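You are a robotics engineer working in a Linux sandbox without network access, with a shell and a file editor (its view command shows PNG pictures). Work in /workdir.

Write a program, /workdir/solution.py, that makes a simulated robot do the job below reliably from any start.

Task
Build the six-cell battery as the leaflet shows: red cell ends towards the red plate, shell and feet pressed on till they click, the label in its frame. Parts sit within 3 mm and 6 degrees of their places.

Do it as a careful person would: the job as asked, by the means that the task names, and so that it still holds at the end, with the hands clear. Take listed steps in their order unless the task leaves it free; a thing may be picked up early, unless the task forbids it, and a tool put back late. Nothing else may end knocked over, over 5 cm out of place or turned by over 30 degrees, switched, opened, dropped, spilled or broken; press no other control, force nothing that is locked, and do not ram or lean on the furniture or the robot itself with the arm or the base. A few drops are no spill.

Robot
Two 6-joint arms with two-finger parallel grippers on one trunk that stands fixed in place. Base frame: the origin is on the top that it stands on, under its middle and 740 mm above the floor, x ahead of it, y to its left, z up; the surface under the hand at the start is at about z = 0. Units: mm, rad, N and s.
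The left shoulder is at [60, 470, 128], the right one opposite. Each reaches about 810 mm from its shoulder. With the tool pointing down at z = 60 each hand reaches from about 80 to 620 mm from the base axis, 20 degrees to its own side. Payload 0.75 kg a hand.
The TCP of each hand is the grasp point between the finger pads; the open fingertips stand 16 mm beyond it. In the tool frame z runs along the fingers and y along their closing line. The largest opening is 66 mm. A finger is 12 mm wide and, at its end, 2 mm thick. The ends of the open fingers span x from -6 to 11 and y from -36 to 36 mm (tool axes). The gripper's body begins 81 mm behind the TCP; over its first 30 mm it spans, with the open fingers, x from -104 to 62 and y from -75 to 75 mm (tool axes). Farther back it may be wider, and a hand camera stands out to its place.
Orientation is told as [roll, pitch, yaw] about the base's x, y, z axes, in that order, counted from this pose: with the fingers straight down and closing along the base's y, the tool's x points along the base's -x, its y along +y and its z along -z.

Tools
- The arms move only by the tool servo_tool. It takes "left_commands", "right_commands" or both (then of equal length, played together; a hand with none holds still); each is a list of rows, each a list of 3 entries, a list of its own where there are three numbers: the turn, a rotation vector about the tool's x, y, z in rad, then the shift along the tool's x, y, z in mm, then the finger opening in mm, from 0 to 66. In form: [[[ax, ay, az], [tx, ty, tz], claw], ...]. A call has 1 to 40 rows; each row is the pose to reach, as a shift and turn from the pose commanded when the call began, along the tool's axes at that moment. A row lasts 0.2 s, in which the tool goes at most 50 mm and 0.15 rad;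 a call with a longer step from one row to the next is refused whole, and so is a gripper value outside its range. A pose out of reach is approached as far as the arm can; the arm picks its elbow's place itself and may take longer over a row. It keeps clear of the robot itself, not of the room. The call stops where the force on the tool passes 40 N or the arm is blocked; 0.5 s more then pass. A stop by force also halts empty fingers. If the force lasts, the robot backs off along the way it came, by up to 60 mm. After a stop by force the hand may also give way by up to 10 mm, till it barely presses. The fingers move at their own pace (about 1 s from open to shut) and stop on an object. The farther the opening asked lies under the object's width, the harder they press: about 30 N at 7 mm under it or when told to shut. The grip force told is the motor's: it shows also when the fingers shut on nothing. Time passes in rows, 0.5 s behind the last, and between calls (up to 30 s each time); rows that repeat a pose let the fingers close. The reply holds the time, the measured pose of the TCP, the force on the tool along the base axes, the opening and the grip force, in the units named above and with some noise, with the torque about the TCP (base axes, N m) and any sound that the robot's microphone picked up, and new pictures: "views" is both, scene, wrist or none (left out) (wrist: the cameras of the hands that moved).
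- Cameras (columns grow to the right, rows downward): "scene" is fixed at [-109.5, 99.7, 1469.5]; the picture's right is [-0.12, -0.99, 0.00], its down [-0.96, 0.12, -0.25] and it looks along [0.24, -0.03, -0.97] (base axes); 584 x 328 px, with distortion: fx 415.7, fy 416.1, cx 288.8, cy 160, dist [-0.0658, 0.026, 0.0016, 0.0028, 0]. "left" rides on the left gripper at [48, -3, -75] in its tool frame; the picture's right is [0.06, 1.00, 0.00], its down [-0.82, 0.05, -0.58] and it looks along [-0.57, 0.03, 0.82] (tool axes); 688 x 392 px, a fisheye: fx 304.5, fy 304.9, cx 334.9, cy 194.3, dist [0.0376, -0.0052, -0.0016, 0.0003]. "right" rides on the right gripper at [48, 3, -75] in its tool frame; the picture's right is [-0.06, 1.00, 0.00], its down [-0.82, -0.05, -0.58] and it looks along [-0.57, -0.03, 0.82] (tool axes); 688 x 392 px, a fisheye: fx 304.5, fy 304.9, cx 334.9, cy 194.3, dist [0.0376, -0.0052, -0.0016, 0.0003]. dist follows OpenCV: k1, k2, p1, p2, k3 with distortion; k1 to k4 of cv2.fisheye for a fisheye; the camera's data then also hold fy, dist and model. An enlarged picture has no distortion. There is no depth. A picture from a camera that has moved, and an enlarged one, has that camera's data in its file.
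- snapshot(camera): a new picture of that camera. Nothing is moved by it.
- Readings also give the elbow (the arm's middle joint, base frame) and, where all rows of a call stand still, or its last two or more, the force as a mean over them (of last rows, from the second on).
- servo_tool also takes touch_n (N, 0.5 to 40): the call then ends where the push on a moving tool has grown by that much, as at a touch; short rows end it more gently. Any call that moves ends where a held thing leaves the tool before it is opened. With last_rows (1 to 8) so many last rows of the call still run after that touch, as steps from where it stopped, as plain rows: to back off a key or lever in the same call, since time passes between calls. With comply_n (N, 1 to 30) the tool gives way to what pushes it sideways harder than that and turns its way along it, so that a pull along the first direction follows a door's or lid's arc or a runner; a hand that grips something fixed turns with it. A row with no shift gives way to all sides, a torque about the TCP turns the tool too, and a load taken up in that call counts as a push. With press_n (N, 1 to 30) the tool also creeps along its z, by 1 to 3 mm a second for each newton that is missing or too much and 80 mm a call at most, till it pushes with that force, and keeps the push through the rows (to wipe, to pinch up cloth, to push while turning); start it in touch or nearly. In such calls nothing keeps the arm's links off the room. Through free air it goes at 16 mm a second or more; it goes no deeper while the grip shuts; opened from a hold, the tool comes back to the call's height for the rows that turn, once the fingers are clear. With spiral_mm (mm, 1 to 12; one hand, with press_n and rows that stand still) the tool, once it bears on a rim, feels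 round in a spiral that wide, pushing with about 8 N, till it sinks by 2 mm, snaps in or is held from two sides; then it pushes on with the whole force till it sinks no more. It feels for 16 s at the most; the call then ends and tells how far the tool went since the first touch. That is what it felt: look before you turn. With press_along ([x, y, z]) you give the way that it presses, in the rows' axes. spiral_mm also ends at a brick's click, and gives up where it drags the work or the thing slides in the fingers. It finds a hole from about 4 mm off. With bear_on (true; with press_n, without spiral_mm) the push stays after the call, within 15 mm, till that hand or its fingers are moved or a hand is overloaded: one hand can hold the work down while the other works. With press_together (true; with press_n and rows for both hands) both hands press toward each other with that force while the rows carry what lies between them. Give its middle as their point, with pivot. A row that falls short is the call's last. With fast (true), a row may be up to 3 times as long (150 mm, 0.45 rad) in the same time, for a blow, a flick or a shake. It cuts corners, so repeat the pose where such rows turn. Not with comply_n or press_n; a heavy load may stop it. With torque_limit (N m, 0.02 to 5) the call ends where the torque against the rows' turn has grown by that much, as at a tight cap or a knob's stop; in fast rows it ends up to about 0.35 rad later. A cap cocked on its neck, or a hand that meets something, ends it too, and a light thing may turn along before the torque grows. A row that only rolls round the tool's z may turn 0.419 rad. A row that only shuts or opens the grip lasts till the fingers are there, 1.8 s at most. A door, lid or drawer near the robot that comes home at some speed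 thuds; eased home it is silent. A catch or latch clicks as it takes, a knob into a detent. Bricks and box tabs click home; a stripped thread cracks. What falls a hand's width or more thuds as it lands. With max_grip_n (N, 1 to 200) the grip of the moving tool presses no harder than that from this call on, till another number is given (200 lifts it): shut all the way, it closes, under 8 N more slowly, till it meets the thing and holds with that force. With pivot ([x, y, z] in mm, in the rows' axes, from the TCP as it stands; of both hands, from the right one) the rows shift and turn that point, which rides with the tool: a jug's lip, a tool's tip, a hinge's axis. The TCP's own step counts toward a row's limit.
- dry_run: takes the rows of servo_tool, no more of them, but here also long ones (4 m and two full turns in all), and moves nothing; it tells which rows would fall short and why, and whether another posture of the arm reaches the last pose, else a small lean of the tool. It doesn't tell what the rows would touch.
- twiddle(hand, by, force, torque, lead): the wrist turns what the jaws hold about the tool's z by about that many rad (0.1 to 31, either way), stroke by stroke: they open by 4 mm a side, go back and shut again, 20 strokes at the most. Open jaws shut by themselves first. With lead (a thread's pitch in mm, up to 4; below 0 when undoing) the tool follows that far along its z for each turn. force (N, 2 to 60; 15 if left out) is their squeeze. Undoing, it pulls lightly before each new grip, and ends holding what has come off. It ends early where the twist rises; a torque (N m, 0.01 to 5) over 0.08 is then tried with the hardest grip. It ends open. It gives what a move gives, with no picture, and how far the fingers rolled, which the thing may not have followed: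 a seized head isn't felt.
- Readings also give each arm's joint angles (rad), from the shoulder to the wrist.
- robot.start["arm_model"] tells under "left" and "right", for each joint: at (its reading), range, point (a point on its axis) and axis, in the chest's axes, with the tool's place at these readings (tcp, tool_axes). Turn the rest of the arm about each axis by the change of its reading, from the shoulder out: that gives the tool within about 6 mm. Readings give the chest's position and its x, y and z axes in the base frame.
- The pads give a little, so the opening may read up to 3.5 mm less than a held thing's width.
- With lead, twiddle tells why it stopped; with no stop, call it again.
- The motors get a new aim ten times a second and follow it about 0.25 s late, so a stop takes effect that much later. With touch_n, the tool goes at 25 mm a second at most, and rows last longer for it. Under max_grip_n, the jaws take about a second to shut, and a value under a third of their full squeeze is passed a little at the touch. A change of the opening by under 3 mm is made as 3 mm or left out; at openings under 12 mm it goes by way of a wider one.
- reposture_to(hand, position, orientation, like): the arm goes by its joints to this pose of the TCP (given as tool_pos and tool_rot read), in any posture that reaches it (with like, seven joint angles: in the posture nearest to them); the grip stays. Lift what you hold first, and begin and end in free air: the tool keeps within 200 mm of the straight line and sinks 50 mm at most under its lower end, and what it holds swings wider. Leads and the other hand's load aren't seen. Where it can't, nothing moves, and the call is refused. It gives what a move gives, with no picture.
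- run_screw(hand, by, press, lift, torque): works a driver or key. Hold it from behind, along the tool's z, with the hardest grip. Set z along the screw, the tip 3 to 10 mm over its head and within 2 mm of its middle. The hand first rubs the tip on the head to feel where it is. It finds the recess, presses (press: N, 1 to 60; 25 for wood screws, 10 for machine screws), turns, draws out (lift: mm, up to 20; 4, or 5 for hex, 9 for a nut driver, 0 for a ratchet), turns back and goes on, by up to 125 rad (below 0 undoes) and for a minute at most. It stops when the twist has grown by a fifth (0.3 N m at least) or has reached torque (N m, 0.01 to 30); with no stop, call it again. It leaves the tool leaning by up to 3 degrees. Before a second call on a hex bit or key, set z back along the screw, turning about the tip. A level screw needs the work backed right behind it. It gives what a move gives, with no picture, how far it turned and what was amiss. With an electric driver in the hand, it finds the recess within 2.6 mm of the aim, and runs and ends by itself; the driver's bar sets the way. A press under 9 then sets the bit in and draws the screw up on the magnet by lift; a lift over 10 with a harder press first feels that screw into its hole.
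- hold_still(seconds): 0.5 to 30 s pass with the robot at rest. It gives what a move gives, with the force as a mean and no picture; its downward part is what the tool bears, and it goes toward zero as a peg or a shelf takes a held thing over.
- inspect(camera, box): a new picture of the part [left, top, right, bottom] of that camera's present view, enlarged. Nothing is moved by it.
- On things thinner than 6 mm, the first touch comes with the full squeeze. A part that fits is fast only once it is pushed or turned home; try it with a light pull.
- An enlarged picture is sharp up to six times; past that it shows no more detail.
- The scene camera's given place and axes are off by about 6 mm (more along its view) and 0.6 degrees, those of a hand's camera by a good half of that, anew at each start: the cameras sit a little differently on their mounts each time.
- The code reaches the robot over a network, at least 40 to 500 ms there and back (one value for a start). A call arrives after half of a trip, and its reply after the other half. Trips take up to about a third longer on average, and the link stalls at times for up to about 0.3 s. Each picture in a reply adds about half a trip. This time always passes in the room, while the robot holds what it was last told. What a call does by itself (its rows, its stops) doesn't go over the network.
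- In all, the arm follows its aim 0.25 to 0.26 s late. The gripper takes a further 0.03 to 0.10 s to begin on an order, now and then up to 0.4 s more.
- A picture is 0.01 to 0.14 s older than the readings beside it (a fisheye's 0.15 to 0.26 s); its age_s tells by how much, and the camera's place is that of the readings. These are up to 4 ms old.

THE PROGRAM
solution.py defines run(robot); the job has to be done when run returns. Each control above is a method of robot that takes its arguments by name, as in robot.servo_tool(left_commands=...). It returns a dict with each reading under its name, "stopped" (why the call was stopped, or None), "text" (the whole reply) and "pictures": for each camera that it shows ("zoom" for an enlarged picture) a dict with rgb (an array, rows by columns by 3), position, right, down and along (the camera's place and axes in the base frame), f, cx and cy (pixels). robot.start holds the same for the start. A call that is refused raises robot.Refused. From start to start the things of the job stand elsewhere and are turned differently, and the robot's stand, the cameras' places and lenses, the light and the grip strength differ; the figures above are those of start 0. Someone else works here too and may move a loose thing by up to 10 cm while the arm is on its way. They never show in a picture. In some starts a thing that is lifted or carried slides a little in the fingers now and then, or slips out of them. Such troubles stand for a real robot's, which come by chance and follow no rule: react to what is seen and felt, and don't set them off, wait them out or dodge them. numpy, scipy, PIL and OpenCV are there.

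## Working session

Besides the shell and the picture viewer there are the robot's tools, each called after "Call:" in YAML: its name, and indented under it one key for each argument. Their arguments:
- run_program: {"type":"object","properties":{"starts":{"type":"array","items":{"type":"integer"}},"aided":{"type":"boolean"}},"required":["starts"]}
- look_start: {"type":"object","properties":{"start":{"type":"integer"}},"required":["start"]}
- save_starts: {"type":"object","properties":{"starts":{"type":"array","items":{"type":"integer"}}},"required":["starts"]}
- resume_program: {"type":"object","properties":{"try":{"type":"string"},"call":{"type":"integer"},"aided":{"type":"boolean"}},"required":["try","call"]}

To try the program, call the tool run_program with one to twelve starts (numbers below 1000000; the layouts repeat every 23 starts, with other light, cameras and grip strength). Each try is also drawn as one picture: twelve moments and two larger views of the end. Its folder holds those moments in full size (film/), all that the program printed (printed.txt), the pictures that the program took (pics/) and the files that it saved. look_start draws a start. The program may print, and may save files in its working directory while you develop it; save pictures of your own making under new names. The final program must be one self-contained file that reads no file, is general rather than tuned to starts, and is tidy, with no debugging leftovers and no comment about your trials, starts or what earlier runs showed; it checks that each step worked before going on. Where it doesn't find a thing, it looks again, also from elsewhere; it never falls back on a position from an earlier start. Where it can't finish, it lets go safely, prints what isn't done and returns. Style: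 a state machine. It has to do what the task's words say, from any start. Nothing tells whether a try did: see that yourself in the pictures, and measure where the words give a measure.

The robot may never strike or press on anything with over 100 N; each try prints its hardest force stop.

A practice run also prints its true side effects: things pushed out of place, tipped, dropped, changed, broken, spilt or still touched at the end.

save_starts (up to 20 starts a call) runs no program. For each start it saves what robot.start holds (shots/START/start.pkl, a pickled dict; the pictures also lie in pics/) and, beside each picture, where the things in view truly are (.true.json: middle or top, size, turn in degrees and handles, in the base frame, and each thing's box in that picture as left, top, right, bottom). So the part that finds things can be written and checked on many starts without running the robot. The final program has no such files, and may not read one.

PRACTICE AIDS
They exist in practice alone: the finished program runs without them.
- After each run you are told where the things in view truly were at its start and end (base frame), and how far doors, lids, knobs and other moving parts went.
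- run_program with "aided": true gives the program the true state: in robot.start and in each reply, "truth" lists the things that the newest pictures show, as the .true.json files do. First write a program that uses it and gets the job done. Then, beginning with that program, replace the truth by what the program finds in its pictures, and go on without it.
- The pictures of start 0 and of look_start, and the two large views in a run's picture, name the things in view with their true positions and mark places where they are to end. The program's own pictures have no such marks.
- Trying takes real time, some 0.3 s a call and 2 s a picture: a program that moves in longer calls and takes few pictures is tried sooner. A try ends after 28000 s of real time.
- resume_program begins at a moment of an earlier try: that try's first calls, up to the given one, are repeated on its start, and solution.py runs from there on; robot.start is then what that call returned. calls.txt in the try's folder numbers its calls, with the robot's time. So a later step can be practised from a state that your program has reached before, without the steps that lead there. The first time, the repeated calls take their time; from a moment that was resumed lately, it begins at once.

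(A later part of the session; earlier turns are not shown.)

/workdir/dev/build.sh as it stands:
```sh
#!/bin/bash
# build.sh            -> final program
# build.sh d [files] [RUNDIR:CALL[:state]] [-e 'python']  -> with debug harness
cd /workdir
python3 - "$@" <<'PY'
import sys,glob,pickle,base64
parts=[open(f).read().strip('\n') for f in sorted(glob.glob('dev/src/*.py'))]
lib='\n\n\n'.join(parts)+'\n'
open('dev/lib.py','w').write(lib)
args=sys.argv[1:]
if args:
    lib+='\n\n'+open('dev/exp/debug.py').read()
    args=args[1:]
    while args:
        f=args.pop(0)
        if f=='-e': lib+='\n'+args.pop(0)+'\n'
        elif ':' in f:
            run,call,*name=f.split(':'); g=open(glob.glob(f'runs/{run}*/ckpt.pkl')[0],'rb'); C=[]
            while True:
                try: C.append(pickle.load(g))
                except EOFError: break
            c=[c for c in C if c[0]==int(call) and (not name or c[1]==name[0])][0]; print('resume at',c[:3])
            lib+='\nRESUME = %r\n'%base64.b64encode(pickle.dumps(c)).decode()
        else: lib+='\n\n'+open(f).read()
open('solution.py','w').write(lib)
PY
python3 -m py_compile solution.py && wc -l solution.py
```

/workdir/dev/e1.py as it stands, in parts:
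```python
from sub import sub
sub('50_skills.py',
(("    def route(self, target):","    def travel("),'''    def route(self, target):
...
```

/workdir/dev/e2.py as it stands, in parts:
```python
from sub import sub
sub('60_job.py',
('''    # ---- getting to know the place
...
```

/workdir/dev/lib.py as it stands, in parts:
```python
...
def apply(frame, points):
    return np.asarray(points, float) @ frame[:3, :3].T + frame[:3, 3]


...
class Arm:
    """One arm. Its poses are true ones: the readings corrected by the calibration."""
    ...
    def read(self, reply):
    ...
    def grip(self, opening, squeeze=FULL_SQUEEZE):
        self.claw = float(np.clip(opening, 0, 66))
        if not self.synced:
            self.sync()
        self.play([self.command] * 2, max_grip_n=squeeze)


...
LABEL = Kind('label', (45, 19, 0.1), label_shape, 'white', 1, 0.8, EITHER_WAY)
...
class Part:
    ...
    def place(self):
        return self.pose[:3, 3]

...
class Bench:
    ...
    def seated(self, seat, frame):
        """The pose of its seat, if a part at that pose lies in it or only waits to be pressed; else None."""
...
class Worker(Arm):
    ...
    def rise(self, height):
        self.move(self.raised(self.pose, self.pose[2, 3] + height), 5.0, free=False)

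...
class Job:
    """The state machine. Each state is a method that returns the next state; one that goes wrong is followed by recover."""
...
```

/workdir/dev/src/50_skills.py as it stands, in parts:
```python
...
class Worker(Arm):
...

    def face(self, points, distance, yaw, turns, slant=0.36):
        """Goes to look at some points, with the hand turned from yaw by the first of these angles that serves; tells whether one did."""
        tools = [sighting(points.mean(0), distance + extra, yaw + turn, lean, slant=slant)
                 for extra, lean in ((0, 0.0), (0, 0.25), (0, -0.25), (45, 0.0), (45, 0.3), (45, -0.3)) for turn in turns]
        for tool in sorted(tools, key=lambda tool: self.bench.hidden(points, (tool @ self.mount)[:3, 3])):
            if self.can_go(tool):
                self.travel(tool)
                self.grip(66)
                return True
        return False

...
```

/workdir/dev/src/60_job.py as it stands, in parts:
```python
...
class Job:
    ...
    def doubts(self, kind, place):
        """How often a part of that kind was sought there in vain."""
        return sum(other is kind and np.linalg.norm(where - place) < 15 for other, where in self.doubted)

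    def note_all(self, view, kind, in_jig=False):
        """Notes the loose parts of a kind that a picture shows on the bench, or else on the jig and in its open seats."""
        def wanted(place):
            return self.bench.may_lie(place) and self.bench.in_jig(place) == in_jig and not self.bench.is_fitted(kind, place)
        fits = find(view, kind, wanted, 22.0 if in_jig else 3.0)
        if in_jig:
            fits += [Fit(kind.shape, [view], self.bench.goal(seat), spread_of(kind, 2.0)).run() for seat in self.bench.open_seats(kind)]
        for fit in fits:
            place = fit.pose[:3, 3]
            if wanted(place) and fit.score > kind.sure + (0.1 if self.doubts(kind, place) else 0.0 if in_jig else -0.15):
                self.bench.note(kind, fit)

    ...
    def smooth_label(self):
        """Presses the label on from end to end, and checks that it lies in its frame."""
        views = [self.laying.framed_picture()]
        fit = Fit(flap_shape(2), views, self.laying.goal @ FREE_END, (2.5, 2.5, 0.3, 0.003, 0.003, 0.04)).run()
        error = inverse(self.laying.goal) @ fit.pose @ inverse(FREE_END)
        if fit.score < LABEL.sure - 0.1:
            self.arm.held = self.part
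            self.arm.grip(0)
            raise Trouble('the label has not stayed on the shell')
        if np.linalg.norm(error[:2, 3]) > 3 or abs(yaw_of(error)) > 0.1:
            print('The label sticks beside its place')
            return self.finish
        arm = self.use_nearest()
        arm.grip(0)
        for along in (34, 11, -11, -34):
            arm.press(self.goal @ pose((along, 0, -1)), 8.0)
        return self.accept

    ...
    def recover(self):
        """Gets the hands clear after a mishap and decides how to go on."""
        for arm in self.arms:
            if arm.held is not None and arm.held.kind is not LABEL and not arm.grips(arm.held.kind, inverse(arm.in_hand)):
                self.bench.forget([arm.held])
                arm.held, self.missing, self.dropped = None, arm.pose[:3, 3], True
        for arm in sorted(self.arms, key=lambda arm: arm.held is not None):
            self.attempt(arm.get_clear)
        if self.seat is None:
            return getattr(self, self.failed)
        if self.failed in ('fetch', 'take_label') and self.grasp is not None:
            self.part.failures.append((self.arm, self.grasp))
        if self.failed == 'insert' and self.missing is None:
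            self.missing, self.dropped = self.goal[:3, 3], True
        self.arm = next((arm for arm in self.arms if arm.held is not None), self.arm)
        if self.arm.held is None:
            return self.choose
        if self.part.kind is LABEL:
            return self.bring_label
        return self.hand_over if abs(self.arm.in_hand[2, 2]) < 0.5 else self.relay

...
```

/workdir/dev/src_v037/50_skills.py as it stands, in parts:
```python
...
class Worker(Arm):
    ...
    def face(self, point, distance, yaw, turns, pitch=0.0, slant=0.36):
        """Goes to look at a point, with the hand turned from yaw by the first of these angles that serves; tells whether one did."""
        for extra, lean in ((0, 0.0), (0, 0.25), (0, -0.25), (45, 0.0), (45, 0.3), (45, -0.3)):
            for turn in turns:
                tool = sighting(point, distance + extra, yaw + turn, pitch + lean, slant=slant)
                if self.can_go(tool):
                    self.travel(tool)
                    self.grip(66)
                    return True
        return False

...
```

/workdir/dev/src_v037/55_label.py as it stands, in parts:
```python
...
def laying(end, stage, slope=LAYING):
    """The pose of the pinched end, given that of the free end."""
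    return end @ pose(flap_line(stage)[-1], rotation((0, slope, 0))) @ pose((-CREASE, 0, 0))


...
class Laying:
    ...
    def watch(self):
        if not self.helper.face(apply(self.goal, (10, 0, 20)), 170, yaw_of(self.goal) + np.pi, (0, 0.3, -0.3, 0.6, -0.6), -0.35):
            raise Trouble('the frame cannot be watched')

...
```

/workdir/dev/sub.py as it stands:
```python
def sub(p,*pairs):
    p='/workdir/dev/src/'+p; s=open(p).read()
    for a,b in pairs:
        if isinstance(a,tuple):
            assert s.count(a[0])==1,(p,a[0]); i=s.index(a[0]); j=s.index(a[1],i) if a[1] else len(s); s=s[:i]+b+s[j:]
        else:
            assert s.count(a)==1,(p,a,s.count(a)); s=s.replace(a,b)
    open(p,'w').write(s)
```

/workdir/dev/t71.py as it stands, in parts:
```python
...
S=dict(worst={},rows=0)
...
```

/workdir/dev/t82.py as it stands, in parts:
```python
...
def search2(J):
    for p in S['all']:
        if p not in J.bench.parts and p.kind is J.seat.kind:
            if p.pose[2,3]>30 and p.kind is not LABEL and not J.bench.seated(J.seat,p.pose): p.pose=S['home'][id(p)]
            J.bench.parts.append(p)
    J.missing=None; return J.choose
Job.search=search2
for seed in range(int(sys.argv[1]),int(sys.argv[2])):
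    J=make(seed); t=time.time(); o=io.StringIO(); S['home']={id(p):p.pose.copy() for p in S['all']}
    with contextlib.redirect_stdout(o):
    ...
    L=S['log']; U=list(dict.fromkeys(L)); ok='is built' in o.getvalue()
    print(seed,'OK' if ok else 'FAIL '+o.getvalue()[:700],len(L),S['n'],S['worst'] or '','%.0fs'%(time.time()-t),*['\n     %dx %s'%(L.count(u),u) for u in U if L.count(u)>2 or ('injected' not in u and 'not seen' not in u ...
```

```bash
cd /workdir/dev; cat src/55_label.py
```

```text
# --------------------------------------------------------------------------- handling the label
# The label's x runs from the end that overhangs the dispenser to the free end. Pinched at the first, it bends
# at a crease; the rest of it is the flap. Laying goes by stages: at 0 the flap hangs from the fingers, and
# at 1 it is bent so far that its free end lies flat and sticks.

PINCH = 12.0  # how far the fingers reach over the label's end
CREASE = -22.5
TAKING, LAYING = 0.5, 0.7  # how steeply the fingers point down while taking it and while laying it
HANGING = LAYING + 0.12
DRAW = 0.5  # how far the free end draws back as the flap is bent down
FREE_END = pose((LABEL.half[0], 0, 0))
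PEEL = ((0, 0, 8), (-5, 0, 20), (-15, 0, 40), (-30, 0, 70))
WAITING, HIGH = (-50, 0, 35), 170.0  # where the label waits while its frame is found, and the height that it comes in at


def bent(angle):
    """A turn about the crease."""
    return pose((CREASE, 0, 0), rotation((0, angle, 0))) @ pose((-CREASE, 0, 0))


def pinching(flip, skew):
    """The tool's pose in the frame of the label's pinched end."""
    axes = np.array([(0, 0, 1), (flip, 0, 0), (0, flip, 0)])
    return flat_pose(PINCH - LABEL.half[0], 0, 0, skew) @ pose(axes=axes) @ pose(-TIP)


def flap_line(stage):
    """The flap's middle line, in thirds, from the free end up to the crease."""
    slopes = np.maximum(HANGING - stage * (HANGING - LAYING * np.array([0, 1 / 6, 1 / 2])), 0)
    thirds = (LABEL.half[0] - CREASE) / 3 * np.c_[-np.cos(slopes), np.zeros(3), np.sin(slopes)]
    return np.cumsum(np.vstack([np.zeros(3), thirds]), 0)


def flap_shape(stage):
    """The flap, in the frame of its free end."""
    line, side = flap_line(stage), np.array([0, LABEL.half[1], 0])
    edges = [segment(line[k] + way * side, line[k + 1] + way * side) for k in range(3) for way in (1, -1)]
    margin = np.vstack([(line[:-1] + line[1:]) / 2 + way * 0.92 * side for way in (1, -1)]
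                       + [0.1 * line[1] + share * side for share in (-0.7, 0, 0.7)])
    return lambda eye: (np.vstack(edges + [segment(side, -side)] * 2), [('white', margin, 1.0)])


def laying(end, stage, slope=LAYING):
    """The pose of the pinched end, given that of the free end."""
    return end @ pose(flap_line(stage)[-1], rotation((0, slope, 0))) @ pose((-CREASE, 0, 0))


def label_plan(bench, arms, label, seat):
    """The arm, the hold and the way round with which the label is best taken and laid."""
    boxes = [box for box in bench.boxes([label]) if box is not bench.fixtures.get('overhang')]
    plans = [NO_PLAN]
    for arm in arms:
        goal = max((bench.goal(seat) @ spin for spin in LABEL.spins), key=lambda goal: -arm.sign * goal[1, 0])
        ends = [label.pose @ bent(TAKING)] + [laying(goal @ FREE_END, stage) for stage in (0, 1)]
        upside_down = goal[0, 1] < 0
        for flip, skew in product((1, -1), (0, 0.2, -0.2, 0.4, -0.4)):
            hold = pinching(flip, skew)
            waiting = laying(goal @ FREE_END @ pose(WAITING), 0) @ hold
            passed = (shifted(ends[0] @ hold, label.pose[:3, :3] @ PEEL[-1]), arm.raised(waiting, HIGH), waiting)
            if all(arm.chain.posture(tool, 0.3) is not None for tool in passed):
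                cost = sum(arm.cost(end @ hold, 12, boxes) for end in ends) + 15 * abs(skew) + upside_down
                plans.append(Plan(cost + label.wariness(arm, ends[0] @ hold), arm, None, hold, goal))
    return cheapest(plans)


class Laying:
    """One arm holds the label over the shell, and the other watches from the side of the free end."""

    def __init__(self, arm, goal):
        self.arm, self.helper, self.goal = arm, arm.fellow, goal
        self.aim = goal @ FREE_END

    def tool(self, stage, shift=(0, 0, 0)):
        return self.arm.tool_for(laying(self.aim @ pose(shift), stage))

    def picture(self):
        return self.helper.picture_of(LABEL, self.goal @ pose((0, 0, 10)), 20.0)

    def framed_picture(self):
        """A picture in which the frame is found anew, since the shell has some play in the jig."""
        view = self.picture()
        fit = Fit(frame_shape, [view], self.goal, (1.5, 1.5, 0.5, 0.003, 0.003, 0.008)).run()
        if fit.score > 0.7:
            self.goal = fit.pose
        return view

    def watch(self):
        if not self.helper.face(apply(self.goal, (10, 0, 20)), 170, yaw_of(self.goal) + np.pi, (0, 0.3, -0.3, 0.6, -0.6), -0.35):
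            raise Trouble('the frame cannot be watched')

    def approach(self):
        """Brings both hands to the shell, and finds the frame as the watching hand sees it."""
        waiting = self.tool(0, WAITING)
        self.arm.travel(self.arm.raised(waiting, HIGH))
        self.arm.move(waiting, 10.0)
        self.watch()
        self.framed_picture()
        self.aim = self.goal @ FREE_END

    def measure_hold(self):
        """Finds how the hanging label lies in the fingers; tells whether it is there."""
        end = self.arm.pose @ self.arm.in_hand @ inverse(laying(np.eye(4), 0))
        views = [self.picture()]
        fit = max((Fit(flap_shape(0), views, end, scale * np.array([4, 2.5, 4, 0.03, 0.07, 0.05])).run() for scale in (1, 3)),
                  key=lambda fit: fit.score)
        if fit.score > LABEL.sure:
            self.arm.in_hand = inverse(self.arm.pose) @ laying(fit.pose, 0, LAYING + np.arcsin(fit.pose[2, 0]))
        return fit.score > LABEL.sure

    def measure_end(self, stage):
        """How far the free end, which is on the shell, lies off its place: along, across and turned."""
        views = [self.framed_picture()]
        place = self.goal @ FREE_END
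        fit = Fit(flap_shape(stage), views, place, (2.5, 2.5, 0.3, 0.01, 0.04, 0.04)).run()
        if fit.score < LABEL.sure - 0.15:
            raise Trouble('the label is not seen on the shell')
        error = inverse(place) @ fit.pose
        return np.array([*error[:2, 3], yaw_of(error)])

    def go_through(self, stages):
        for stage in stages:
            self.arm.move(self.tool(stage), 3.0, free=False)

    def line_up(self, stage=0.7):
        """Sets the free end down and slides it to its place."""
        self.go_through(np.linspace(0, stage, 4))
        for _ in range(4):
            self.arm.settle(self.tool(stage), across=0.4, height=1.0)
            along, across, turn = self.measure_end(stage) - (DRAW, 0, 0)
            held = self.arm.pose @ self.arm.in_hand @ inverse(laying(np.eye(4), stage))
            self.aim = flat_pose(*held[:2, 3], self.goal[2, 3], yaw_of(held)) @ inverse(flat_pose(along, across, 0, turn))
            if max(abs(along), abs(across), 45 * abs(turn)) < 0.7:
                break

    def roll_down(self):
        """Bends the flap down until it sticks; gives the most that a point of its middle line is off."""
        for stage in (0.8, 0.9, 1.0):
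            self.arm.settle(self.tool(stage), across=0.5, height=0.8, turn=0.015, tries=4)
        self.go_through([1.1])
        along, across, turn = self.measure_end(1.1)
        return np.hypot(along, max(abs(across), abs(across - 2 * LABEL.half[0] * turn)))

    def release(self):
        """The watching hand pins the flap down, while the other draws its finger off the glue."""
        self.helper.grip(0)
        self.helper.bear_on(self.goal @ pose((-CREASE, 0, -1.5)), 8.0)
        self.arm.let_go(8.0)
        self.arm.back_off(20, 2.0)
        self.arm.rise(HOVER)
        self.helper.rise(14)
        self.watch()
```

```bash
cd /workdir/dev; cat > e3.py <<'E'
from sub import sub
sub('50_skills.py',("def face(self, points, distance, yaw, turns, slant=0.36):","def face(self, points, distance, yaw, turns, pitch=0.0, slant=0.36):"),("yaw + turn, lean, slant=slant)","yaw + turn, pitch + lean, slant=slant)"))
sub('55_label.py',("apply(self.goal, (10, 0, 20)), 170,","apply(self.goal, [(10, 0, 20)]), 170,"))
E
python3 e3.py; ./build.sh; export OMP_NUM_THREADS=1; (python3 t82.py 0 10 0.12 > /tmp/a.txt 2>&1 &) ; timeout 560 python3 t82.py 10 20 0.12 > /tmp/b.txt 2>&1; sleep 10; cat /tmp/a.txt /tmp/b.txt
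```

```text
2256 solution.py
0 FAIL Not done: the white plate of step 2
Not done: the white plate of step 2
Not done: the red plate of step 2
Not done: the board of step 3
Not done: the connector of step 3
Not done: the cell of step 4
Not done: the cell of step 4
Not done: the cell of step 4
Not done: the cell of step 4
Not done: the cell of step 4
Not done: the cell of step 4
Not done: the upper shell of step 5
Not done: the foot of step 6
Not done: the foot of step 6
Not done: the label of step 7
 9 {}  9s 
     8x feel white plate@271,-65: the white plate is not in its seat <
1 FAIL Not done: the white plate of step 2
Not done: the white plate of step 2
Not done: the red plate of step 2
Not done: the board of step 3
Not done: the connector of step 3
Not done: the cell of step 4
Not done: the cell of step 4
Not done: the cell of step 4
Not done: the cell of step 4
Not done: the cell of step 4
Not done: the cell of step 4
Not done: the upper shell of step 5
Not done: the foot of step 6
Not done: the foot of step 6
Not done: the label of step 7
 9 {}  9s 
     7x feel white plate@271,-65: the white plate is not in its seat <
2 OK 6 {'relay': 4}  43s
3 FAIL Not done: the black plate of step 2
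Not done: the white plate of step 2
Not done: the white plate of step 2
Not done: the red plate of step 2
Not done: the board of step 3
Not done: the connector of step 3
Not done: the cell of step 4
Not done: the cell of step 4
Not done: the cell of step 4
Not done: the cell of step 4
Not done: the cell of step 4
Not done: the cell of step 4
Not done: the upper shell of step 5
Not done: the foot of step 6
Not done: the foot of step 6
Not done: the label of step 7
 8 {}  8s 
     7x feel black plate@271,55: the black plate is not in its seat <
4 FAIL Not done: the white plate of step 2
Not done: the red plate of step 2
Not done: the board of step 3
Not done: the connector of step 3
Not done: the cell of step 4
Not done: the cell of step 4
Not done: the cell of step 4
Not done: the cell of step 4
Not done: the cell of step 4
Not done: the cell of step 4
Not done: the upper shell of step 5
Not done: the foot of step 6
Not done: the foot of step 6
Not done: the label of step 7
 10 {}  13s 
     6x feel white plate@271,-85: the white plate is not in its seat <
5 FAIL Not done: the white plate of step 2
Not done: the red plate of step 2
Not done: the board of step 3
Not done: the connector of step 3
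Not done: the cell of step 4
Not done: the cell of step 4
Not done: the cell of step 4
Not done: the cell of step 4
Not done: the cell of step 4
Not done: the cell of step 4
Not done: the upper shell of step 5
Not done: the foot of step 6
Not done: the foot of step 6
Not done: the label of step 7
 8 {'relay': 1}  13s 
     5x feel white plate@270,-135: the white plate is not in its seat <
6 FAIL Not done: the white plate of step 2
Not done: the white plate of step 2
Not done: the red plate of step 2
Not done: the board of step 3
Not done: the connector of step 3
Not done: the cell of step 4
Not done: the cell of step 4
Not done: the cell of step 4
Not done: the cell of step 4
Not done: the cell of step 4
Not done: the cell of step 4
Not done: the upper shell of step 5
Not done: the foot of step 6
Not done: the foot of step 6
Not done: the label of step 7
 8 {}  9s 
     7x feel white plate@271,-65: the white plate is not in its seat <
7 FAIL Not done: the connector of step 3
Not done: the cell of step 4
Not done: the cell of step 4
Not done: the cell of step 4
Not done: the cell of step 4
Not done: the cell of step 4
Not done: the cell of step 4
Not done: the upper shell of step 5
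Not done: the foot of step 6
Not done: the foot of step 6
Not done: the label of step 7
 12 {'relay': 5, 'hand_over': 1}  33s 
     8x feel connector@297,-70: the connector is not in its seat <
8 OK 3 {'relay': 2} {('dispenser', 'take_label'): -14, ('peel bar', 'take_label'): -5, ('dispenser', 'lay_label'): -46, ('peel bar', 'lay_label'): -5, ('dispenser', 'smooth_label'): -45, ('peel bar', 'smooth_label'): -4} 42s
9 FAIL Not done: the connector of step 3
Not done: the cell of step 4
Not done: the cell of step 4
Not done: the cell of step 4
Not done: the cell of step 4
Not done: the cell of step 4
Not done: the cell of step 4
Not done: the upper shell of step 5
Not done: the foot of step 6
Not done: the foot of step 6
Not done: the label of step 7
 8 {'relay': 3} {('right base', 'fetch'): -3, ('right base', 'relay'): 0} 23s 
     7x feel connector@297,-170: the connector is not in its seat <
10 FAIL CRASH , line 26, in <module>
    try: J.run(J.choose)
         ~~~~~^^^^^^^^^^
  File "/workdir/dev/lib.py", line 1844, in run
    following = self.attempt(state)
  File "/workdir/dev/t71.py", line 29, in attempt
    try: return step()
                ~~~~^^
  File "/workdir/dev/t82.py", line 19, in search2
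    if p.pose[2,3]>30 and p.kind is not LABEL and not J.bench.seated(J.seat,p.pose): p.pose=S['home'][id(p)]
                                                      ~~~~~~~~~~~~~~^^^^^^^^^^^^^^^
ValueError: The truth value of an array with more than one element is ambiguous. Use a.any() or a.all()

 4 {'relay': 1}  55s
11 FAIL Not done: the red plate of step 2
Not done: the board of step 3
Not done: the connector of step 3
Not done: the cell of step 4
Not done: the cell of step 4
Not done: the cell of step 4
Not done: the cell of step 4
Not done: the cell of step 4
Not done: the cell of step 4
Not done: the upper shell of step 5
Not done: the foot of step 6
Not done: the foot of step 6
Not done: the label of step 7
 8 {}  13s 
     6x feel red plate@271,-5: the red plate is not in its seat <
12 FAIL Not done: the board of step 3
Not done: the connector of step 3
Not done: the cell of step 4
Not done: the cell of step 4
Not done: the cell of step 4
Not done: the cell of step 4
Not done: the cell of step 4
Not done: the cell of step 4
Not done: the upper shell of step 5
Not done: the foot of step 6
Not done: the foot of step 6
Not done: the label of step 7
 7 {'relay': 1}  16s 
     7x feel board@297,30: the board is not in its seat <
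13 FAIL Not done: the white plate of step 2
Not done: the red plate of step 2
Not done: the board of step 3
Not done: the connector of step 3
Not done: the cell of step 4
Not done: the cell of step 4
Not done: the cell of step 4
Not done: the cell of step 4
Not done: the cell of step 4
Not done: the cell of step 4
Not done: the upper shell of step 5
Not done: the foot of step 6
Not done: the foot of step 6
Not done: the label of step 7
 9 {'relay': 1}  13s 
     7x feel white plate@271,65: the white plate is not in its seat <
14 FAIL Not done: the connector of step 3
Not done: the cell of step 4
Not done: the cell of step 4
Not done: the cell of step 4
Not done: the cell of step 4
Not done: the cell of step 4
Not done: the cell of step 4
Not done: the upper shell of step 5
Not done: the foot of step 6
Not done: the foot of step 6
Not done: the label of step 7
 12 {'relay': 4}  35s 
     7x feel connector@297,-170: the connector is not in its seat <
15 FAIL Not done: the board of step 3
Not done: the connector of step 3
Not done: the cell of step 4
Not done: the cell of step 4
Not done: the cell of step 4
Not done: the cell of step 4
Not done: the cell of step 4
Not done: the cell of step 4
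Not done: the upper shell of step 5
Not done: the foot of step 6
Not done: the foot of step 6
Not done: the label of step 7
 10 {'relay': 2}  17s 
     5x feel board@297,30: the board is not in its seat <
16 FAIL Not done: the black plate of step 2
Not done: the white plate of step 2
Not done: the white plate of step 2
Not done: the red plate of step 2
Not done: the board of step 3
Not done: the connector of step 3
Not done: the cell of step 4
Not done: the cell of step 4
Not done: the cell of step 4
Not done: the cell of step 4
Not done: the cell of step 4
Not done: the cell of step 4
Not done: the upper shell of step 5
Not done: the foot of step 6
Not done: the foot of step 6
Not done: the label of step 7
 8 {'relay': 1}  8s 
     6x feel black plate@270,205: the black plate is not in its seat <
17 FAIL Not done: the black plate of step 2
Not done: the white plate of step 2
Not done: the white plate of step 2
Not done: the red plate of step 2
Not done: the board of step 3
Not done: the connector of step 3
Not done: the cell of step 4
Not done: the cell of step 4
Not done: the cell of step 4
Not done: the cell of step 4
Not done: the cell of step 4
Not done: the cell of step 4
Not done: the upper shell of step 5
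Not done: the foot of step 6
Not done: the foot of step 6
Not done: the label of step 7
 8 {'relay': 3}  38s 
     3x feel black plate@271,105: the black plate is not in its seat <
18 FAIL Not done: the black plate of step 2
Not done: the white plate of step 2
Not done: the white plate of step 2
Not done: the red plate of step 2
Not done: the board of step 3
Not done: the connector of step 3
Not done: the cell of step 4
Not done: the cell of step 4
Not done: the cell of step 4
Not done: the cell of step 4
Not done: the cell of step 4
Not done: the cell of step 4
Not done: the upper shell of step 5
Not done: the foot of step 6
Not done: the foot of step 6
Not done: the label of step 7
 8 {'relay': 2}  17s 
     6x feel black plate@271,5: the black plate is not in its seat <
19 FAIL Not done: the board of step 3
Not done: the connector of step 3
Not done: the cell of step 4
Not done: the cell of step 4
Not done: the cell of step 4
Not done: the cell of step 4
Not done: the cell of step 4
Not done: the cell of step 4
Not done: the upper shell of step 5
Not done: the foot of step 6
Not done: the foot of step 6
Not done: the label of step 7
 9 {'relay': 2}  24s 
     6x feel board@297,-70: the board is not in its seat <
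```

```bash
cd /workdir/dev; cat > e4.py <<'E'
from sub import sub
sub('60_job.py',("(0.1 if self.doubts(kind, place) else 0.0 if in_jig else -0.15)","(0.1 * self.doubts(kind, place) or (0.0 if in_jig else -0.15))"))
E
python3 e4.py; ./build.sh; python3 - <<'E'
s=open('t82.py').read()
s=s.replace("not J.bench.seated(J.seat,p.pose)","J.bench.seated(J.seat,p.pose) is None").replace("o.getvalue()[:700]","o.getvalue().split('\\n')[0]")
s=s.replace("Job.search=search2","Job.search=search2\nd0=Arm.descend\nArm.descend=lambda s,*a:d0(s,*a)+4.5*(S['state']=='feel')")
s=s.replace("            J.bench.parts.append(p)","            if p.kind is LABEL: p.pose=S['home'][id(p)]\n            J.bench.parts.append(p)")
open('t82.py','w').write(s)
E
export OMP_NUM_THREADS=1; (timeout 570 python3 t82.py 0 10 0.12 > /tmp/a.txt 2>&1 &) ; timeout 560 python3 t82.py 10 20 0.12 > /tmp/b.txt 2>&1; sleep 10; cat /tmp/a.txt /tmp/b.txt | cut -c1-200 | head -70
```

```text
2256 solution.py
0 OK 3 {'relay': 3}  29s
1 OK 9 {'relay': 5}  65s
2 OK 11 {'relay': 3}  58s
3 OK 4 {'relay': 2}  43s
4 OK 8 {'relay': 3}  44s
5 OK 11 {'relay': 6}  74s
6 OK 7 {'relay': 5, 'hand_over': 1} {('right base', 'fetch'): -1} 82s
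7 OK 6 {'relay': 3, 'hand_over': 1}  102s
8 OK 5 {'relay': 1}  71s
10 OK 4 {'relay': 1}  57s
11 OK 8 {'relay': 2}  67s
12 OK 16 {'relay': 4} {('dispenser', 'take_label'): -14, ('peel bar', 'take_label'): -5, ('dispenser', 'get_clear'): -31, ('peel bar', 'get_clear'): -4, ('overhang', 'get_clear'): -8, ('dispenser', 'l
     3x smooth_label label@275,3: injected stop <press.bear_on.<lambda>.descend.move
13 OK 4 {'relay': 3}  36s 
     1x insert upper shell@450,-286: the upper shell has slid too far in the fingers <slot_in
14 OK 7 {'relay': 2}  55s
15 OK 8 {'relay': 3}  63s 
     1x bring_label label@370,-15: the label is not in the hand <
16 OK 8 {'relay': 1}  49s
17 OK 4 {'relay': 3}  70s
18 OK 2 {'relay': 2}  45s
```

```bash
cd /workdir/dev; cat > e5.py <<'E'
from sub import sub
sub('55_label.py',("        self.helper.rise(14)\n        self.watch()\n","        self.helper.rise(14)\n"))
sub('60_job.py',
('''        """Presses the label on from end to end, and checks that it lies in its frame."""
''','''        """Checks that the label lies in its frame, and presses it on from end to end."""
        self.laying.watch()
'''),
('''            self.arm.held = self.part
            self.arm.grip(0)
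''','''            self.laying.arm.held = self.part
            self.laying.arm.grip(0)
'''),
('''        if self.arm.held is None:
            return self.choose
''','''        if self.arm.held is None:
            return self.smooth_label if self.failed in ('lay_label', 'smooth_label') else self.choose
'''))
E
python3 e5.py; ./build.sh; export OMP_NUM_THREADS=1; (timeout 570 python3 t82.py 20 28 0.2 > /tmp/a.txt 2>&1 &) ; timeout 560 python3 t82.py 30 38 0.2 > /tmp/b.txt 2>&1; sleep 10; cat /tmp/a.txt /tmp/b.txt | cut -c1-200 | head -70
```

```text
2256 solution.py
30 OK 11 {'relay': 6, 'hand_over': 1}  114s
31 OK 17 {'relay': 7}  73s
32 OK 8 {'relay': 7} {('trunk', 'relay'): -3, ('trunk', 'get_clear'): -2} 63s
33 OK 15 {'relay': 4} {('trunk', 'relay'): -7, ('trunk', 'fetch'): -7} 121s
34 OK 16 {'relay': 3}  81s
35 OK 12 {'relay': 4}  73s 
     1x bring_label label@410,-16: the label is not in the hand <
```

```bash
cd /workdir/dev; cat /tmp/a.txt; ps aux | grep t82 | head -3; export OMP_NUM_THREADS=1; timeout 200 python3 -X faulthandler -c "
import faulthandler,sys; faulthandler.dump_traceback_later(150); sys.argv=['t82.py','20','21','0.2']; exec(open('t82.py').read())" 2>&1 | cut -c1-160 | head -30
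```

```text
agent    11577  0.0  0.0   4320  2692 ?        S    11:49   0:00 grep t82
Timeout (0:02:30)!
Thread 0x00007f2186ee9780 (most recent call first):
  File "/workdir/dev/lib.py", line 313 in links
  File "/workdir/dev/lib.py", line 321 in jacobian
  File "/workdir/dev/lib.py", line 329 in solve
  File "/workdir/dev/lib.py", line 354 in posture
  File "/workdir/dev/lib.py", line 1505 in cost
  File "/workdir/dev/lib.py", line 1365 in best
  File "/workdir/dev/lib.py", line 1385 in resting_place
  File "/workdir/dev/lib.py", line 2041 in relay
  File "/workdir/dev/t71.py", line 29 in attempt
  File "/workdir/dev/lib.py", line 1843 in run
  File "<string>", line 29 in <module>
  File "<string>", line 2 in <module>
```

```bash
cd /workdir/dev; export OMP_NUM_THREADS=1; cat > t83.py <<'E'
import sys,signal; sys.argv=['t82.py','20','21','0.2']
src=open('t82.py').read()
src=src.replace("for seed in range","""a0=Job.attempt
def a1(J,step):
    t=time.time(); r=a0(J,step)
    print(step.__name__,J.part and J.part.kind.name,J.part and J.part.place.round(),'%.1f'%(time.time()-t),'' if r else S['log'][-1:] ,file=sys.stderr); return r
Job.attempt=a1
for seed in range""")
exec(src)
E
timeout 170 python3 t83.py 2>&1 | cut -c1-170 | tail -25
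```

```text
choose foot [275. 190.  35.] 0.0 
search2 foot [275. 190.  35.] 0.0 
choose foot [275. 190.  35.] 0.0 
fetch foot [275. 190.  35.] 1.0 
insert foot [275. 190.  35.] 0.0 
check foot [275. 190.  35.] 0.1 ['check foot@275,190: the foot is not seen in its seat <']
get_clear foot [275. 190.  35.] 0.0 ['check foot@275,190: the foot is not seen in its seat <']
get_clear foot [275. 190.  35.] 0.0 ['check foot@275,190: the foot is not seen in its seat <']
recover foot [275. 190.  35.] 0.0 
choose foot [275. 190.  35.] 0.0 
search2 foot [275. 190.  35.] 0.0 
choose foot [275. 190.  35.] 0.0 
fetch foot [275. 190.  35.] 1.1 ['fetch foot@275,190: injected stop <travel']
get_clear foot [275. 190.  35.] 0.0 ['fetch foot@275,190: injected stop <travel']
get_clear foot [275. 190.  35.] 0.0 ['fetch foot@275,190: injected stop <travel']
recover foot [275. 190.  35.] 0.0 
choose foot [275. 190.  35.] 0.0 
fetch foot [275. 190.  35.] 1.1 ['fetch foot@275,190: injected stop <rise.move']
get_clear foot [275. 190.  35.] 0.0 ['fetch foot@275,190: injected stop <rise.move']
get_clear foot [275. 190.  35.] 0.0 ['fetch foot@275,190: injected stop <rise.move']
recover foot [275. 190.  35.] 0.0 
relay foot [275. 190.  35.] 61.0 ['relay foot@275,190: injected stop <set_down.<lambda>.descend.move']
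get_clear foot [275. 190.  35.] 0.0 ['relay foot@275,190: injected stop <set_down.<lambda>.descend.move']
get_clear foot [275. 190.  35.] 0.0 ['relay foot@275,190: injected stop <set_down.<lambda>.descend.move']
recover foot [275. 190.  35.] 0.0 
```

```bash
cd /workdir/dev; ./build.sh d
```

```text
2371 solution.py
```

Call:
run_program:
  starts: [40,44,45,47,63,67,68,70]
  aided: true

```text
start 40: the program ran to its end; ended at 1837 s after 950 calls; force stops 0; side effects: none; picture: runs/038_start40/film.png
truly, at the start (base frame, mm): round cell middle [186.0, -93.0, 9.0], turned 71.0 degrees; round cell middle [366.0, 410.0, 15.0], turned 163.0 degrees; round cell middle [373.0, 70.0, 9.0], turned -115.0 degrees; round cell middle [443.0, 285.0, 9.0], turned -63.0 degrees; round cell middle [104.0, 159.0, 9.0], turned -125.0 degrees; round cell middle [226.0, 416.0, 15.0], turned 1.0 degrees; black contact plate middle [369.0, 276.0, 15.0], turned -90.0 degrees; white contact plate middle [370.0, 376.0, 15.0], turned -90.0 degrees; white contact plate middle [369.0, 226.0, 15.0], turned -90.0 degrees; red contact plate middle [370.0, 326.0, 15.0], turned -90.0 degrees; green protection board middle [515.0, -177.0, 9.0], turned 5.0 degrees; yellow connector middle [541.0, -106.0, 9.0], turned 19.0 degrees; rating label middle [364.0, -59.0, 75.0], turned -79.0 degrees; upper shell middle [404.0, -358.0, 15.0], turned 93.0 degrees; rubber foot middle [253.0, -219.0, 10.0], turned -73.0 degrees; rubber foot middle [84.0, -254.0, 4.0], turned 72.0 degrees
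truly, at the end (base frame, mm): round cell middle [282.0, -70.0, 19.0], turned -90.0 degrees; round cell middle [260.0, -69.0, 19.0], turned -90.0 degrees; round cell middle [282.0, 1.0, 19.0], turned -90.0 degrees; rating label middle [276.0, 0.0, 32.0], turned 0.0 degrees; upper shell middle [275.0, 0.0, 26.0], turned 90.0 degrees; rubber foot middle [275.0, 90.0, 36.0], turned -78.0 degrees; rubber foot middle [275.0, -90.0, 36.0], turned 48.0 degrees; parts board middle [305.0, -305.0, 6.0], turned -90.0 degrees; parts board middle [297.0, 302.0, 7.0], turned -90.0 degrees; leaflet middle [583.0, 328.0, 133.0], turned -90.0 degrees; label feeder middle [401.0, -52.0, 38.0], turned -79.0 degrees
Trouble: stopped in row 8 (right hand): the held thing left the tool; the commanded pose is now the measured one
The battery is built
calls 950 t 1836.9 cpu 109

start 44: the program ran to its end; ended at 2033 s after 1060 calls; force stops 0; side effects: none; picture: runs/038_start44/film.png
truly, at the start (base frame, mm): round cell middle [106.0, 154.0, 9.0], turned -6.0 degrees; round cell middle [402.0, 369.0, 9.0], turned 145.0 degrees; round cell middle [87.0, -59.0, 9.0], turned 21.0 degrees; round cell middle [474.0, 199.0, 9.0], turned 81.0 degrees; round cell middle [284.0, 221.0, 15.0], turned 24.0 degrees; round cell middle [151.0, 257.0, 9.0], turned 119.0 degrees; black contact plate middle [390.0, 137.0, 15.0], turned -91.0 degrees; white contact plate middle [391.0, 237.0, 15.0], turned -91.0 degrees; white contact plate middle [389.0, 87.0, 15.0], turned -91.0 degrees; red contact plate middle [391.0, 187.0, 15.0], turned -91.0 degrees; green protection board middle [575.0, -209.0, 9.0], turned -167.0 degrees; rating label middle [391.0, -90.0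, 75.0], turned -96.0 degrees; upper shell middle [393.0, -308.0, 16.0], turned 78.0 degrees; rubber foot middle [125.0, -278.0, 4.0], turned 25.0 degrees; rubber foot middle [267.0, -449.0, 10.0], turned 20.0 degrees; label feeder middle [429.0, -95.0, 38.0], turned -96.0 degrees
truly, at the end (base frame, mm): round cell middle [282.0, -170.0, 19.0], turned -90.0 degrees; round cell middle [259.0, -31.0, 19.0], turned -90.0 degrees; white contact plate middle [271.0, -135.0, 19.0], turned 91.0 degrees; yellow connector middle [297.0, -170.0, 19.0], turned -90.0 degrees; rating label middle [275.0, -100.0, 32.0], turned 0.0 degrees; upper shell middle [275.0, -100.0, 26.0], turned 90.0 degrees; rubber foot middle [275.0, -10.0, 36.0], turned -4.0 degrees; rubber foot middle [275.0, -190.0, 36.0], turned 77.0 degrees; parts board middle [305.0, -405.0, 6.0], turned -90.0 degrees; parts board middle [318.0, 163.0, 7.0], turned -91.0 degrees; lower shell middle [275.0, -100.0, 15.0], turned -90.0 degrees; leaflet middle [584.0, 200.0, 133.0], turned -90.0 degrees; label feeder middle [429.0, -95.0, 38.0], turned -96.0 degrees
Trouble: the black plate does not go into its seat
The battery is built
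calls 1060 t 2032.9 cpu 116

start 45: the program ran to its end; ended at 1721 s after 914 calls; force stops 0; side effects: none; picture: runs/038_start45/film.png
truly, at the start (base frame, mm): round cell middle [143.0, 13.0, 9.0], turned 65.0 degrees; round cell middle [157.0, -69.0, 9.0], turned 152.0 degrees; round cell middle [461.0, 309.0, 9.0], turned -88.0 degrees; round cell middle [248.0, 361.0, 12.0], turned 42.0 degrees; round cell middle [415.0, -3.0, 9.0], turned -56.0 degrees; round cell middle [55.0, 102.0, 9.0], turned -9.0 degrees; black contact plate middle [384.0, 199.0, 15.0], turned -88.0 degrees; white contact plate middle [381.0, 299.0, 15.0], turned -88.0 degrees; white contact plate middle [385.0, 149.0, 15.0], turned -88.0 degrees; red contact plate middle [382.0, 249.0, 15.0], turned -88.0 degrees; green protection board middle [146.0, -179.0, 9.0], turned -170.0 degrees; yellow connector middle [328.0, -301.0, 15.0], turned -97.0 degrees; rating label middle [418.0, -111.0, 75.0], turned -90.0 degrees; upper shell middle [548.0, -361.0, 14.0], turned -138.0 degrees; rubber foot middle [128.0, -320.0, 4.0], turned -65.0 degrees; rubber foot middle [339.0, -148.0, 4.0], turned -57.0 degrees
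truly, at the end (base frame, mm): round cell middle [282.0, -101.0, 19.0], turned -90.0 degrees; round cell middle [282.0, -171.0, 19.0], turned -90.0 degrees; round cell middle [259.0, -100.0, 19.0], turned -90.0 degrees; green protection board middle [297.0, -70.0, 19.0], turned -90.0 degrees; yellow connector middle [298.0, -170.0, 19.0], turned -90.0 degrees; rating label middle [275.0, -100.0, 32.0], turned 0.0 degrees; upper shell middle [275.0, -100.0, 26.0], turned -90.0 degrees; rubber foot middle [275.0, -190.0, 36.0], turned -67.0 degrees; rubber foot middle [275.0, -10.0, 36.0], turned -35.0 degrees; parts board middle [357.0, -406.0, 6.0], turned -107.0 degrees; parts board middle [311.0, 223.0, 7.0], turned -88.0 degrees; leaflet middle [564.0, 190.0, 133.0], turned -93.0 degrees; lower shell middle [275.0, -100.0, 15.0], turned -90.0 degrees; label feeder middle [456.0, -111.0, 38.0], turned -90.0 degrees
The battery is built
calls 914 t 1720.9 cpu 99

start 47: the program ran to its end; ended at 2146 s after 1045 calls; force stops 0; side effects: none; picture: runs/038_start47/film.png
truly, at the start (base frame, mm): round cell middle [172.0, 233.0, 13.0], turned -17.0 degrees; round cell middle [332.0, 72.0, 15.0], turned -22.0 degrees; round cell middle [374.0, 398.0, 9.0], turned 14.0 degrees; round cell middle [114.0, -134.0, 9.0], turned 109.0 degrees; round cell middle [240.0, 370.0, 9.0], turned -80.0 degrees; round cell middle [13.0, 117.0, 9.0], turned 143.0 degrees; black contact plate middle [377.0, 165.0, 15.0], turned -90.0 degrees; white contact plate middle [377.0, 265.0, 15.0], turned -90.0 degrees; white contact plate middle [377.0, 115.0, 15.0], turned -90.0 degrees; red contact plate middle [377.0, 215.0, 15.0], turned -90.0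 degrees; green protection board middle [285.0, -573.0, 15.0], turned -88.0 degrees; yellow connector middle [235.0, -453.0, 12.0], turned -29.0 degrees; rating label middle [357.0, -39.0, 75.0], turned -90.0 degrees; upper shell middle [550.0, -291.0, 10.0], turned -56.0 degrees; rubber foot middle [206.0, -103.0, 4.0], turned -110.0 degrees; rubber foot middle [449.0, -148.0, 4.0], turned -127.0 degrees
truly, at the end (base frame, mm): round cell middle [258.0, -100.0, 19.0], turned -90.0 degrees; round cell middle [259.0, -171.0, 19.0], turned -90.0 degrees; round cell middle [281.0, -171.0, 19.0], turned -90.0 degrees; rating label middle [274.0, -99.0, 32.0], turned -180.0 degrees; upper shell middle [275.0, -100.0, 26.0], turned 90.0 degrees; rubber foot middle [275.0, -10.0, 36.0], turned -52.0 degrees; rubber foot middle [275.0, -190.0, 36.0], turned -164.0 degrees; parts board middle [363.0, -444.0, 6.0], turned -88.0 degrees; parts board middle [305.0, 191.0, 7.0], turned -90.0 degrees; lower shell middle [275.0, -100.0, 15.0], turned -90.0 degrees; leaflet middle [583.0, 181.0, 133.0], turned -89.0 degrees; label feeder middle [395.0, -39.0, 38.0], turned -90.0 degrees
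Trouble: the fingers do not get round the cell
Trouble: the cell lies askew
The battery is built
calls 1045 t 2145.6 cpu 120

start 63: the program ran to its end; ended at 1814 s after 930 calls; force stops 0; side effects: none; picture: runs/038_start63/film.png
truly, at the start (base frame, mm): round cell middle [186.0, -93.0, 9.0], turned 71.0 degrees; round cell middle [367.0, 410.0, 15.0], turned 163.0 degrees; round cell middle [373.0, 70.0, 9.0], turned -115.0 degrees; round cell middle [443.0, 285.0, 9.0], turned -63.0 degrees; round cell middle [104.0, 159.0, 9.0], turned -125.0 degrees; round cell middle [227.0, 416.0, 15.0], turned 1.0 degrees; black contact plate middle [369.0, 276.0, 15.0], turned -90.0 degrees; white contact plate middle [370.0, 376.0, 15.0], turned -90.0 degrees; white contact plate middle [369.0, 226.0, 15.0], turned -90.0 degrees; red contact plate middle [370.0, 326.0, 15.0], turned -90.0 degrees; green protection board middle [515.0, -177.0, 9.0], turned 5.0 degrees; yellow connector middle [541.0, -106.0, 9.0], turned 19.0 degrees; rating label middle [364.0, -59.0, 75.0], turned -79.0 degrees; upper shell middle [404.0, -358.0, 15.0], turned 93.0 degrees; rubber foot middle [253.0, -219.0, 10.0], turned -73.0 degrees; rubber foot middle [83.0, -254.0, 4.0], turned 72.0 degrees
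truly, at the end (base frame, mm): round cell middle [281.0, -71.0, 19.0], turned -90.0 degrees; round cell middle [259.0, -71.0, 19.0], turned -90.0 degrees; round cell middle [282.0, -1.0, 19.0], turned -90.0 degrees; rating label middle [274.0, -1.0, 32.0], turned 0.0 degrees; upper shell middle [274.0, 0.0, 26.0], turned 90.0 degrees; rubber foot middle [274.0, 90.0, 36.0], turned -63.0 degrees; rubber foot middle [274.0, -90.0, 36.0], turned 38.0 degrees; parts board middle [305.0, -305.0, 6.0], turned -90.0 degrees; parts board middle [298.0, 301.0, 7.0], turned -90.0 degrees; leaflet middle [583.0, 327.0, 133.0], turned -90.0 degrees; label feeder middle [401.0, -52.0, 38.0], turned -79.0 degrees
The battery is built
calls 930 t 1813.7 cpu 108

start 67: the program ran to its end; ended at 2067 s after 982 calls; force stops 0; side effects: none; picture: runs/038_start67/film.png
truly, at the start (base frame, mm): round cell middle [106.0, 154.0, 9.0], turned -6.0 degrees; round cell middle [402.0, 370.0, 9.0], turned 145.0 degrees; round cell middle [87.0, -59.0, 9.0], turned 21.0 degrees; round cell middle [474.0, 199.0, 9.0], turned 82.0 degrees; round cell middle [284.0, 221.0, 15.0], turned 24.0 degrees; round cell middle [151.0, 257.0, 9.0], turned 119.0 degrees; black contact plate middle [390.0, 137.0, 15.0], turned -91.0 degrees; white contact plate middle [391.0, 237.0, 15.0], turned -91.0 degrees; white contact plate middle [389.0, 87.0, 15.0], turned -91.0 degrees; red contact plate middle [391.0, 187.0, 15.0], turned -91.0 degrees; green protection board middle [575.0, -209.0, 9.0], turned -167.0 degrees; yellow connector middle [50.0, -271.0, 9.0], turned -94.0 degrees; rating label middle [391.0, -90.0, 75.0], turned -96.0 degrees; upper shell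 middle [393.0, -308.0, 16.0], turned 78.0 degrees; rubber foot middle [125.0, -278.0, 4.0], turned 25.0 degrees; rubber foot middle [267.0, -449.0, 10.0], turned 21.0 degrees
truly, at the end (base frame, mm): round cell middle [258.0, -31.0, 19.0], turned -90.0 degrees; round cell middle [259.0, -101.0, 19.0], turned -90.0 degrees; yellow connector middle [297.0, -170.0, 19.0], turned -90.0 degrees; rating label middle [275.0, -101.0, 32.0], turned 0.0 degrees; upper shell middle [275.0, -100.0, 26.0], turned 90.0 degrees; rubber foot middle [275.0, -10.0, 36.0], turned -4.0 degrees; rubber foot middle [275.0, -190.0, 36.0], turned 76.0 degrees; parts board middle [305.0, -405.0, 6.0], turned -90.0 degrees; parts board middle [318.0, 163.0, 7.0], turned -91.0 degrees; lower shell middle [275.0, -100.0, 15.0], turned -90.0 degrees; leaflet middle [584.0, 200.0, 133.0], turned -90.0 degrees; label feeder middle [429.0, -95.0, 38.0], turned -96.0 degrees
Trouble: the fingers do not get round the red plate
The battery is built
calls 982 t 2067.3 cpu 115

start 68: the program ran to its end; ended at 1756 s after 906 calls; force stops 0; side effects: none; picture: runs/038_start68/film.png
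truly, at the start (base frame, mm): round cell middle [143.0, 13.0, 9.0], turned 65.0 degrees; round cell middle [157.0, -69.0, 9.0], turned 152.0 degrees; round cell middle [461.0, 309.0, 9.0], turned -88.0 degrees; round cell middle [248.0, 361.0, 12.0], turned 42.0 degrees; round cell middle [415.0, -3.0, 9.0], turned -56.0 degrees; round cell middle [55.0, 102.0, 9.0], turned -9.0 degrees; black contact plate middle [384.0, 199.0, 15.0], turned -88.0 degrees; white contact plate middle [381.0, 299.0, 15.0], turned -88.0 degrees; white contact plate middle [385.0, 149.0, 15.0], turned -88.0 degrees; red contact plate middle [382.0, 249.0, 15.0], turned -88.0 degrees; green protection board middle [146.0, -179.0, 9.0], turned -170.0 degrees; yellow connector middle [328.0, -301.0, 15.0], turned -97.0 degrees; rating label middle [418.0, -111.0, 75.0], turned -90.0 degrees; upper shell middle [548.0, -361.0, 14.0], turned -138.0 degrees; rubber foot middle [128.0, -320.0, 4.0], turned -65.0 degrees; rubber foot middle [339.0, -148.0, 4.0], turned -57.0 degrees
truly, at the end (base frame, mm): round cell middle [281.0, -100.0, 19.0], turned -90.0 degrees; round cell middle [282.0, -171.0, 19.0], turned -90.0 degrees; round cell middle [259.0, -100.0, 19.0], turned -90.0 degrees; green protection board middle [296.0, -70.0, 19.0], turned -90.0 degrees; yellow connector middle [297.0, -170.0, 19.0], turned -90.0 degrees; rating label middle [275.0, -100.0, 32.0], turned 0.0 degrees; upper shell middle [275.0, -100.0, 26.0], turned -90.0 degrees; rubber foot middle [275.0, -190.0, 36.0], turned -85.0 degrees; rubber foot middle [275.0, -10.0, 36.0], turned -17.0 degrees; parts board middle [357.0, -406.0, 6.0], turned -107.0 degrees; parts board middle [311.0, 223.0, 7.0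], turned -88.0 degrees; leaflet middle [563.0, 190.0, 133.0], turned -93.0 degrees; lower shell middle [275.0, -100.0, 15.0], turned -90.0 degrees; label feeder middle [456.0, -111.0, 38.0], turned -90.0 degrees
The battery is built
calls 906 t 1756.0 cpu 106

start 70: the program ran to its end; ended at 1892 s after 915 calls; force stops 0; side effects: none; picture: runs/038_start70/film.png
truly, at the start (base frame, mm): round cell middle [172.0, 233.0, 13.0], turned -17.0 degrees; round cell middle [332.0, 72.0, 15.0], turned -22.0 degrees; round cell middle [374.0, 398.0, 9.0], turned 14.0 degrees; round cell middle [114.0, -134.0, 9.0], turned 109.0 degrees; round cell middle [240.0, 370.0, 9.0], turned -80.0 degrees; round cell middle [13.0, 117.0, 9.0], turned 143.0 degrees; black contact plate middle [377.0, 165.0, 15.0], turned -90.0 degrees; white contact plate middle [377.0, 265.0, 15.0], turned -90.0 degrees; white contact plate middle [377.0, 115.0, 15.0], turned -90.0 degrees; red contact plate middle [377.0, 215.0, 15.0], turned -90.0 degrees; green protection board middle [285.0, -573.0, 15.0], turned -88.0 degrees; yellow connector middle [235.0, -453.0, 12.0], turned -29.0 degrees; rating label middle [357.0, -39.0, 75.0], turned -90.0 degrees; upper shell middle [550.0, -291.0, 10.0], turned -56.0 degrees; rubber foot middle [206.0, -103.0, 4.0], turned -110.0 degrees; rubber foot middle [449.0, -148.0, 4.0], turned -127.0 degrees
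truly, at the end (base frame, mm): round cell middle [172.0, 233.0, 13.0], turned -17.0 degrees; round cell middle [260.0, -170.0, 19.0], turned -91.0 degrees; round cell middle [374.0, 398.0, 9.0], turned 14.0 degrees; round cell middle [282.0, -171.0, 19.0], turned -90.0 degrees; round cell middle [240.0, 370.0, 9.0], turned -80.0 degrees; round cell middle [283.0, -99.0, 19.0], turned -90.0 degrees; black contact plate middle [270.0, -57.0, 21.0], turned 0.0 degrees; white contact plate middle [262.0, -112.0, 16.0], turned 180.0 degrees; white contact plate middle [271.0, -136.0, 19.0], turned -90.0 degrees; red contact plate middle [271.0, -206.0, 19.0], turned -90.0 degrees; green protection board middle [157.0, 10.0, 3.0], turned 113.0 degrees; yellow connector middle [298.0, -170.0, 19.0], turned 90.0 degrees; rating label middle [357.0, -39.0, 75.0], turned -90.0 degrees; upper shell middle [550.0, -291.0, 10.0], turned -56.0 degrees; rubber foot middle [206.0, -103.0, 4.0], turned -110.0 degrees; rubber foot middle [449.0, -148.0, 4.0], turned -127.0 degrees
Trouble: the cell is not seen in its seat
Trouble: the fingers missed the cell
Trouble: the fingers missed the cell
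Trouble: the fingers missed the cell
Trouble: the fingers missed the cell
Trouble: the fingers missed the cell
Trouble: the fingers missed the cell
Trouble: the fingers missed the cell
Trouble: the fingers missed the cell
Trouble: the fingers do not get round the cell
Trouble: the fingers missed the cell
Trouble: the fingers missed the cell
Trouble: the fingers missed the cell
Not done: the cell of step 4
Not done: the cell of step 4
Not done: the cell of step 4
Not done: the cell of step 4
Not done: the upper shell of step 5
Not done: the foot of step 6
Not done: the foot of step 6
Not done: the label of step 7
calls 915 t 1892.3 cpu 193
```

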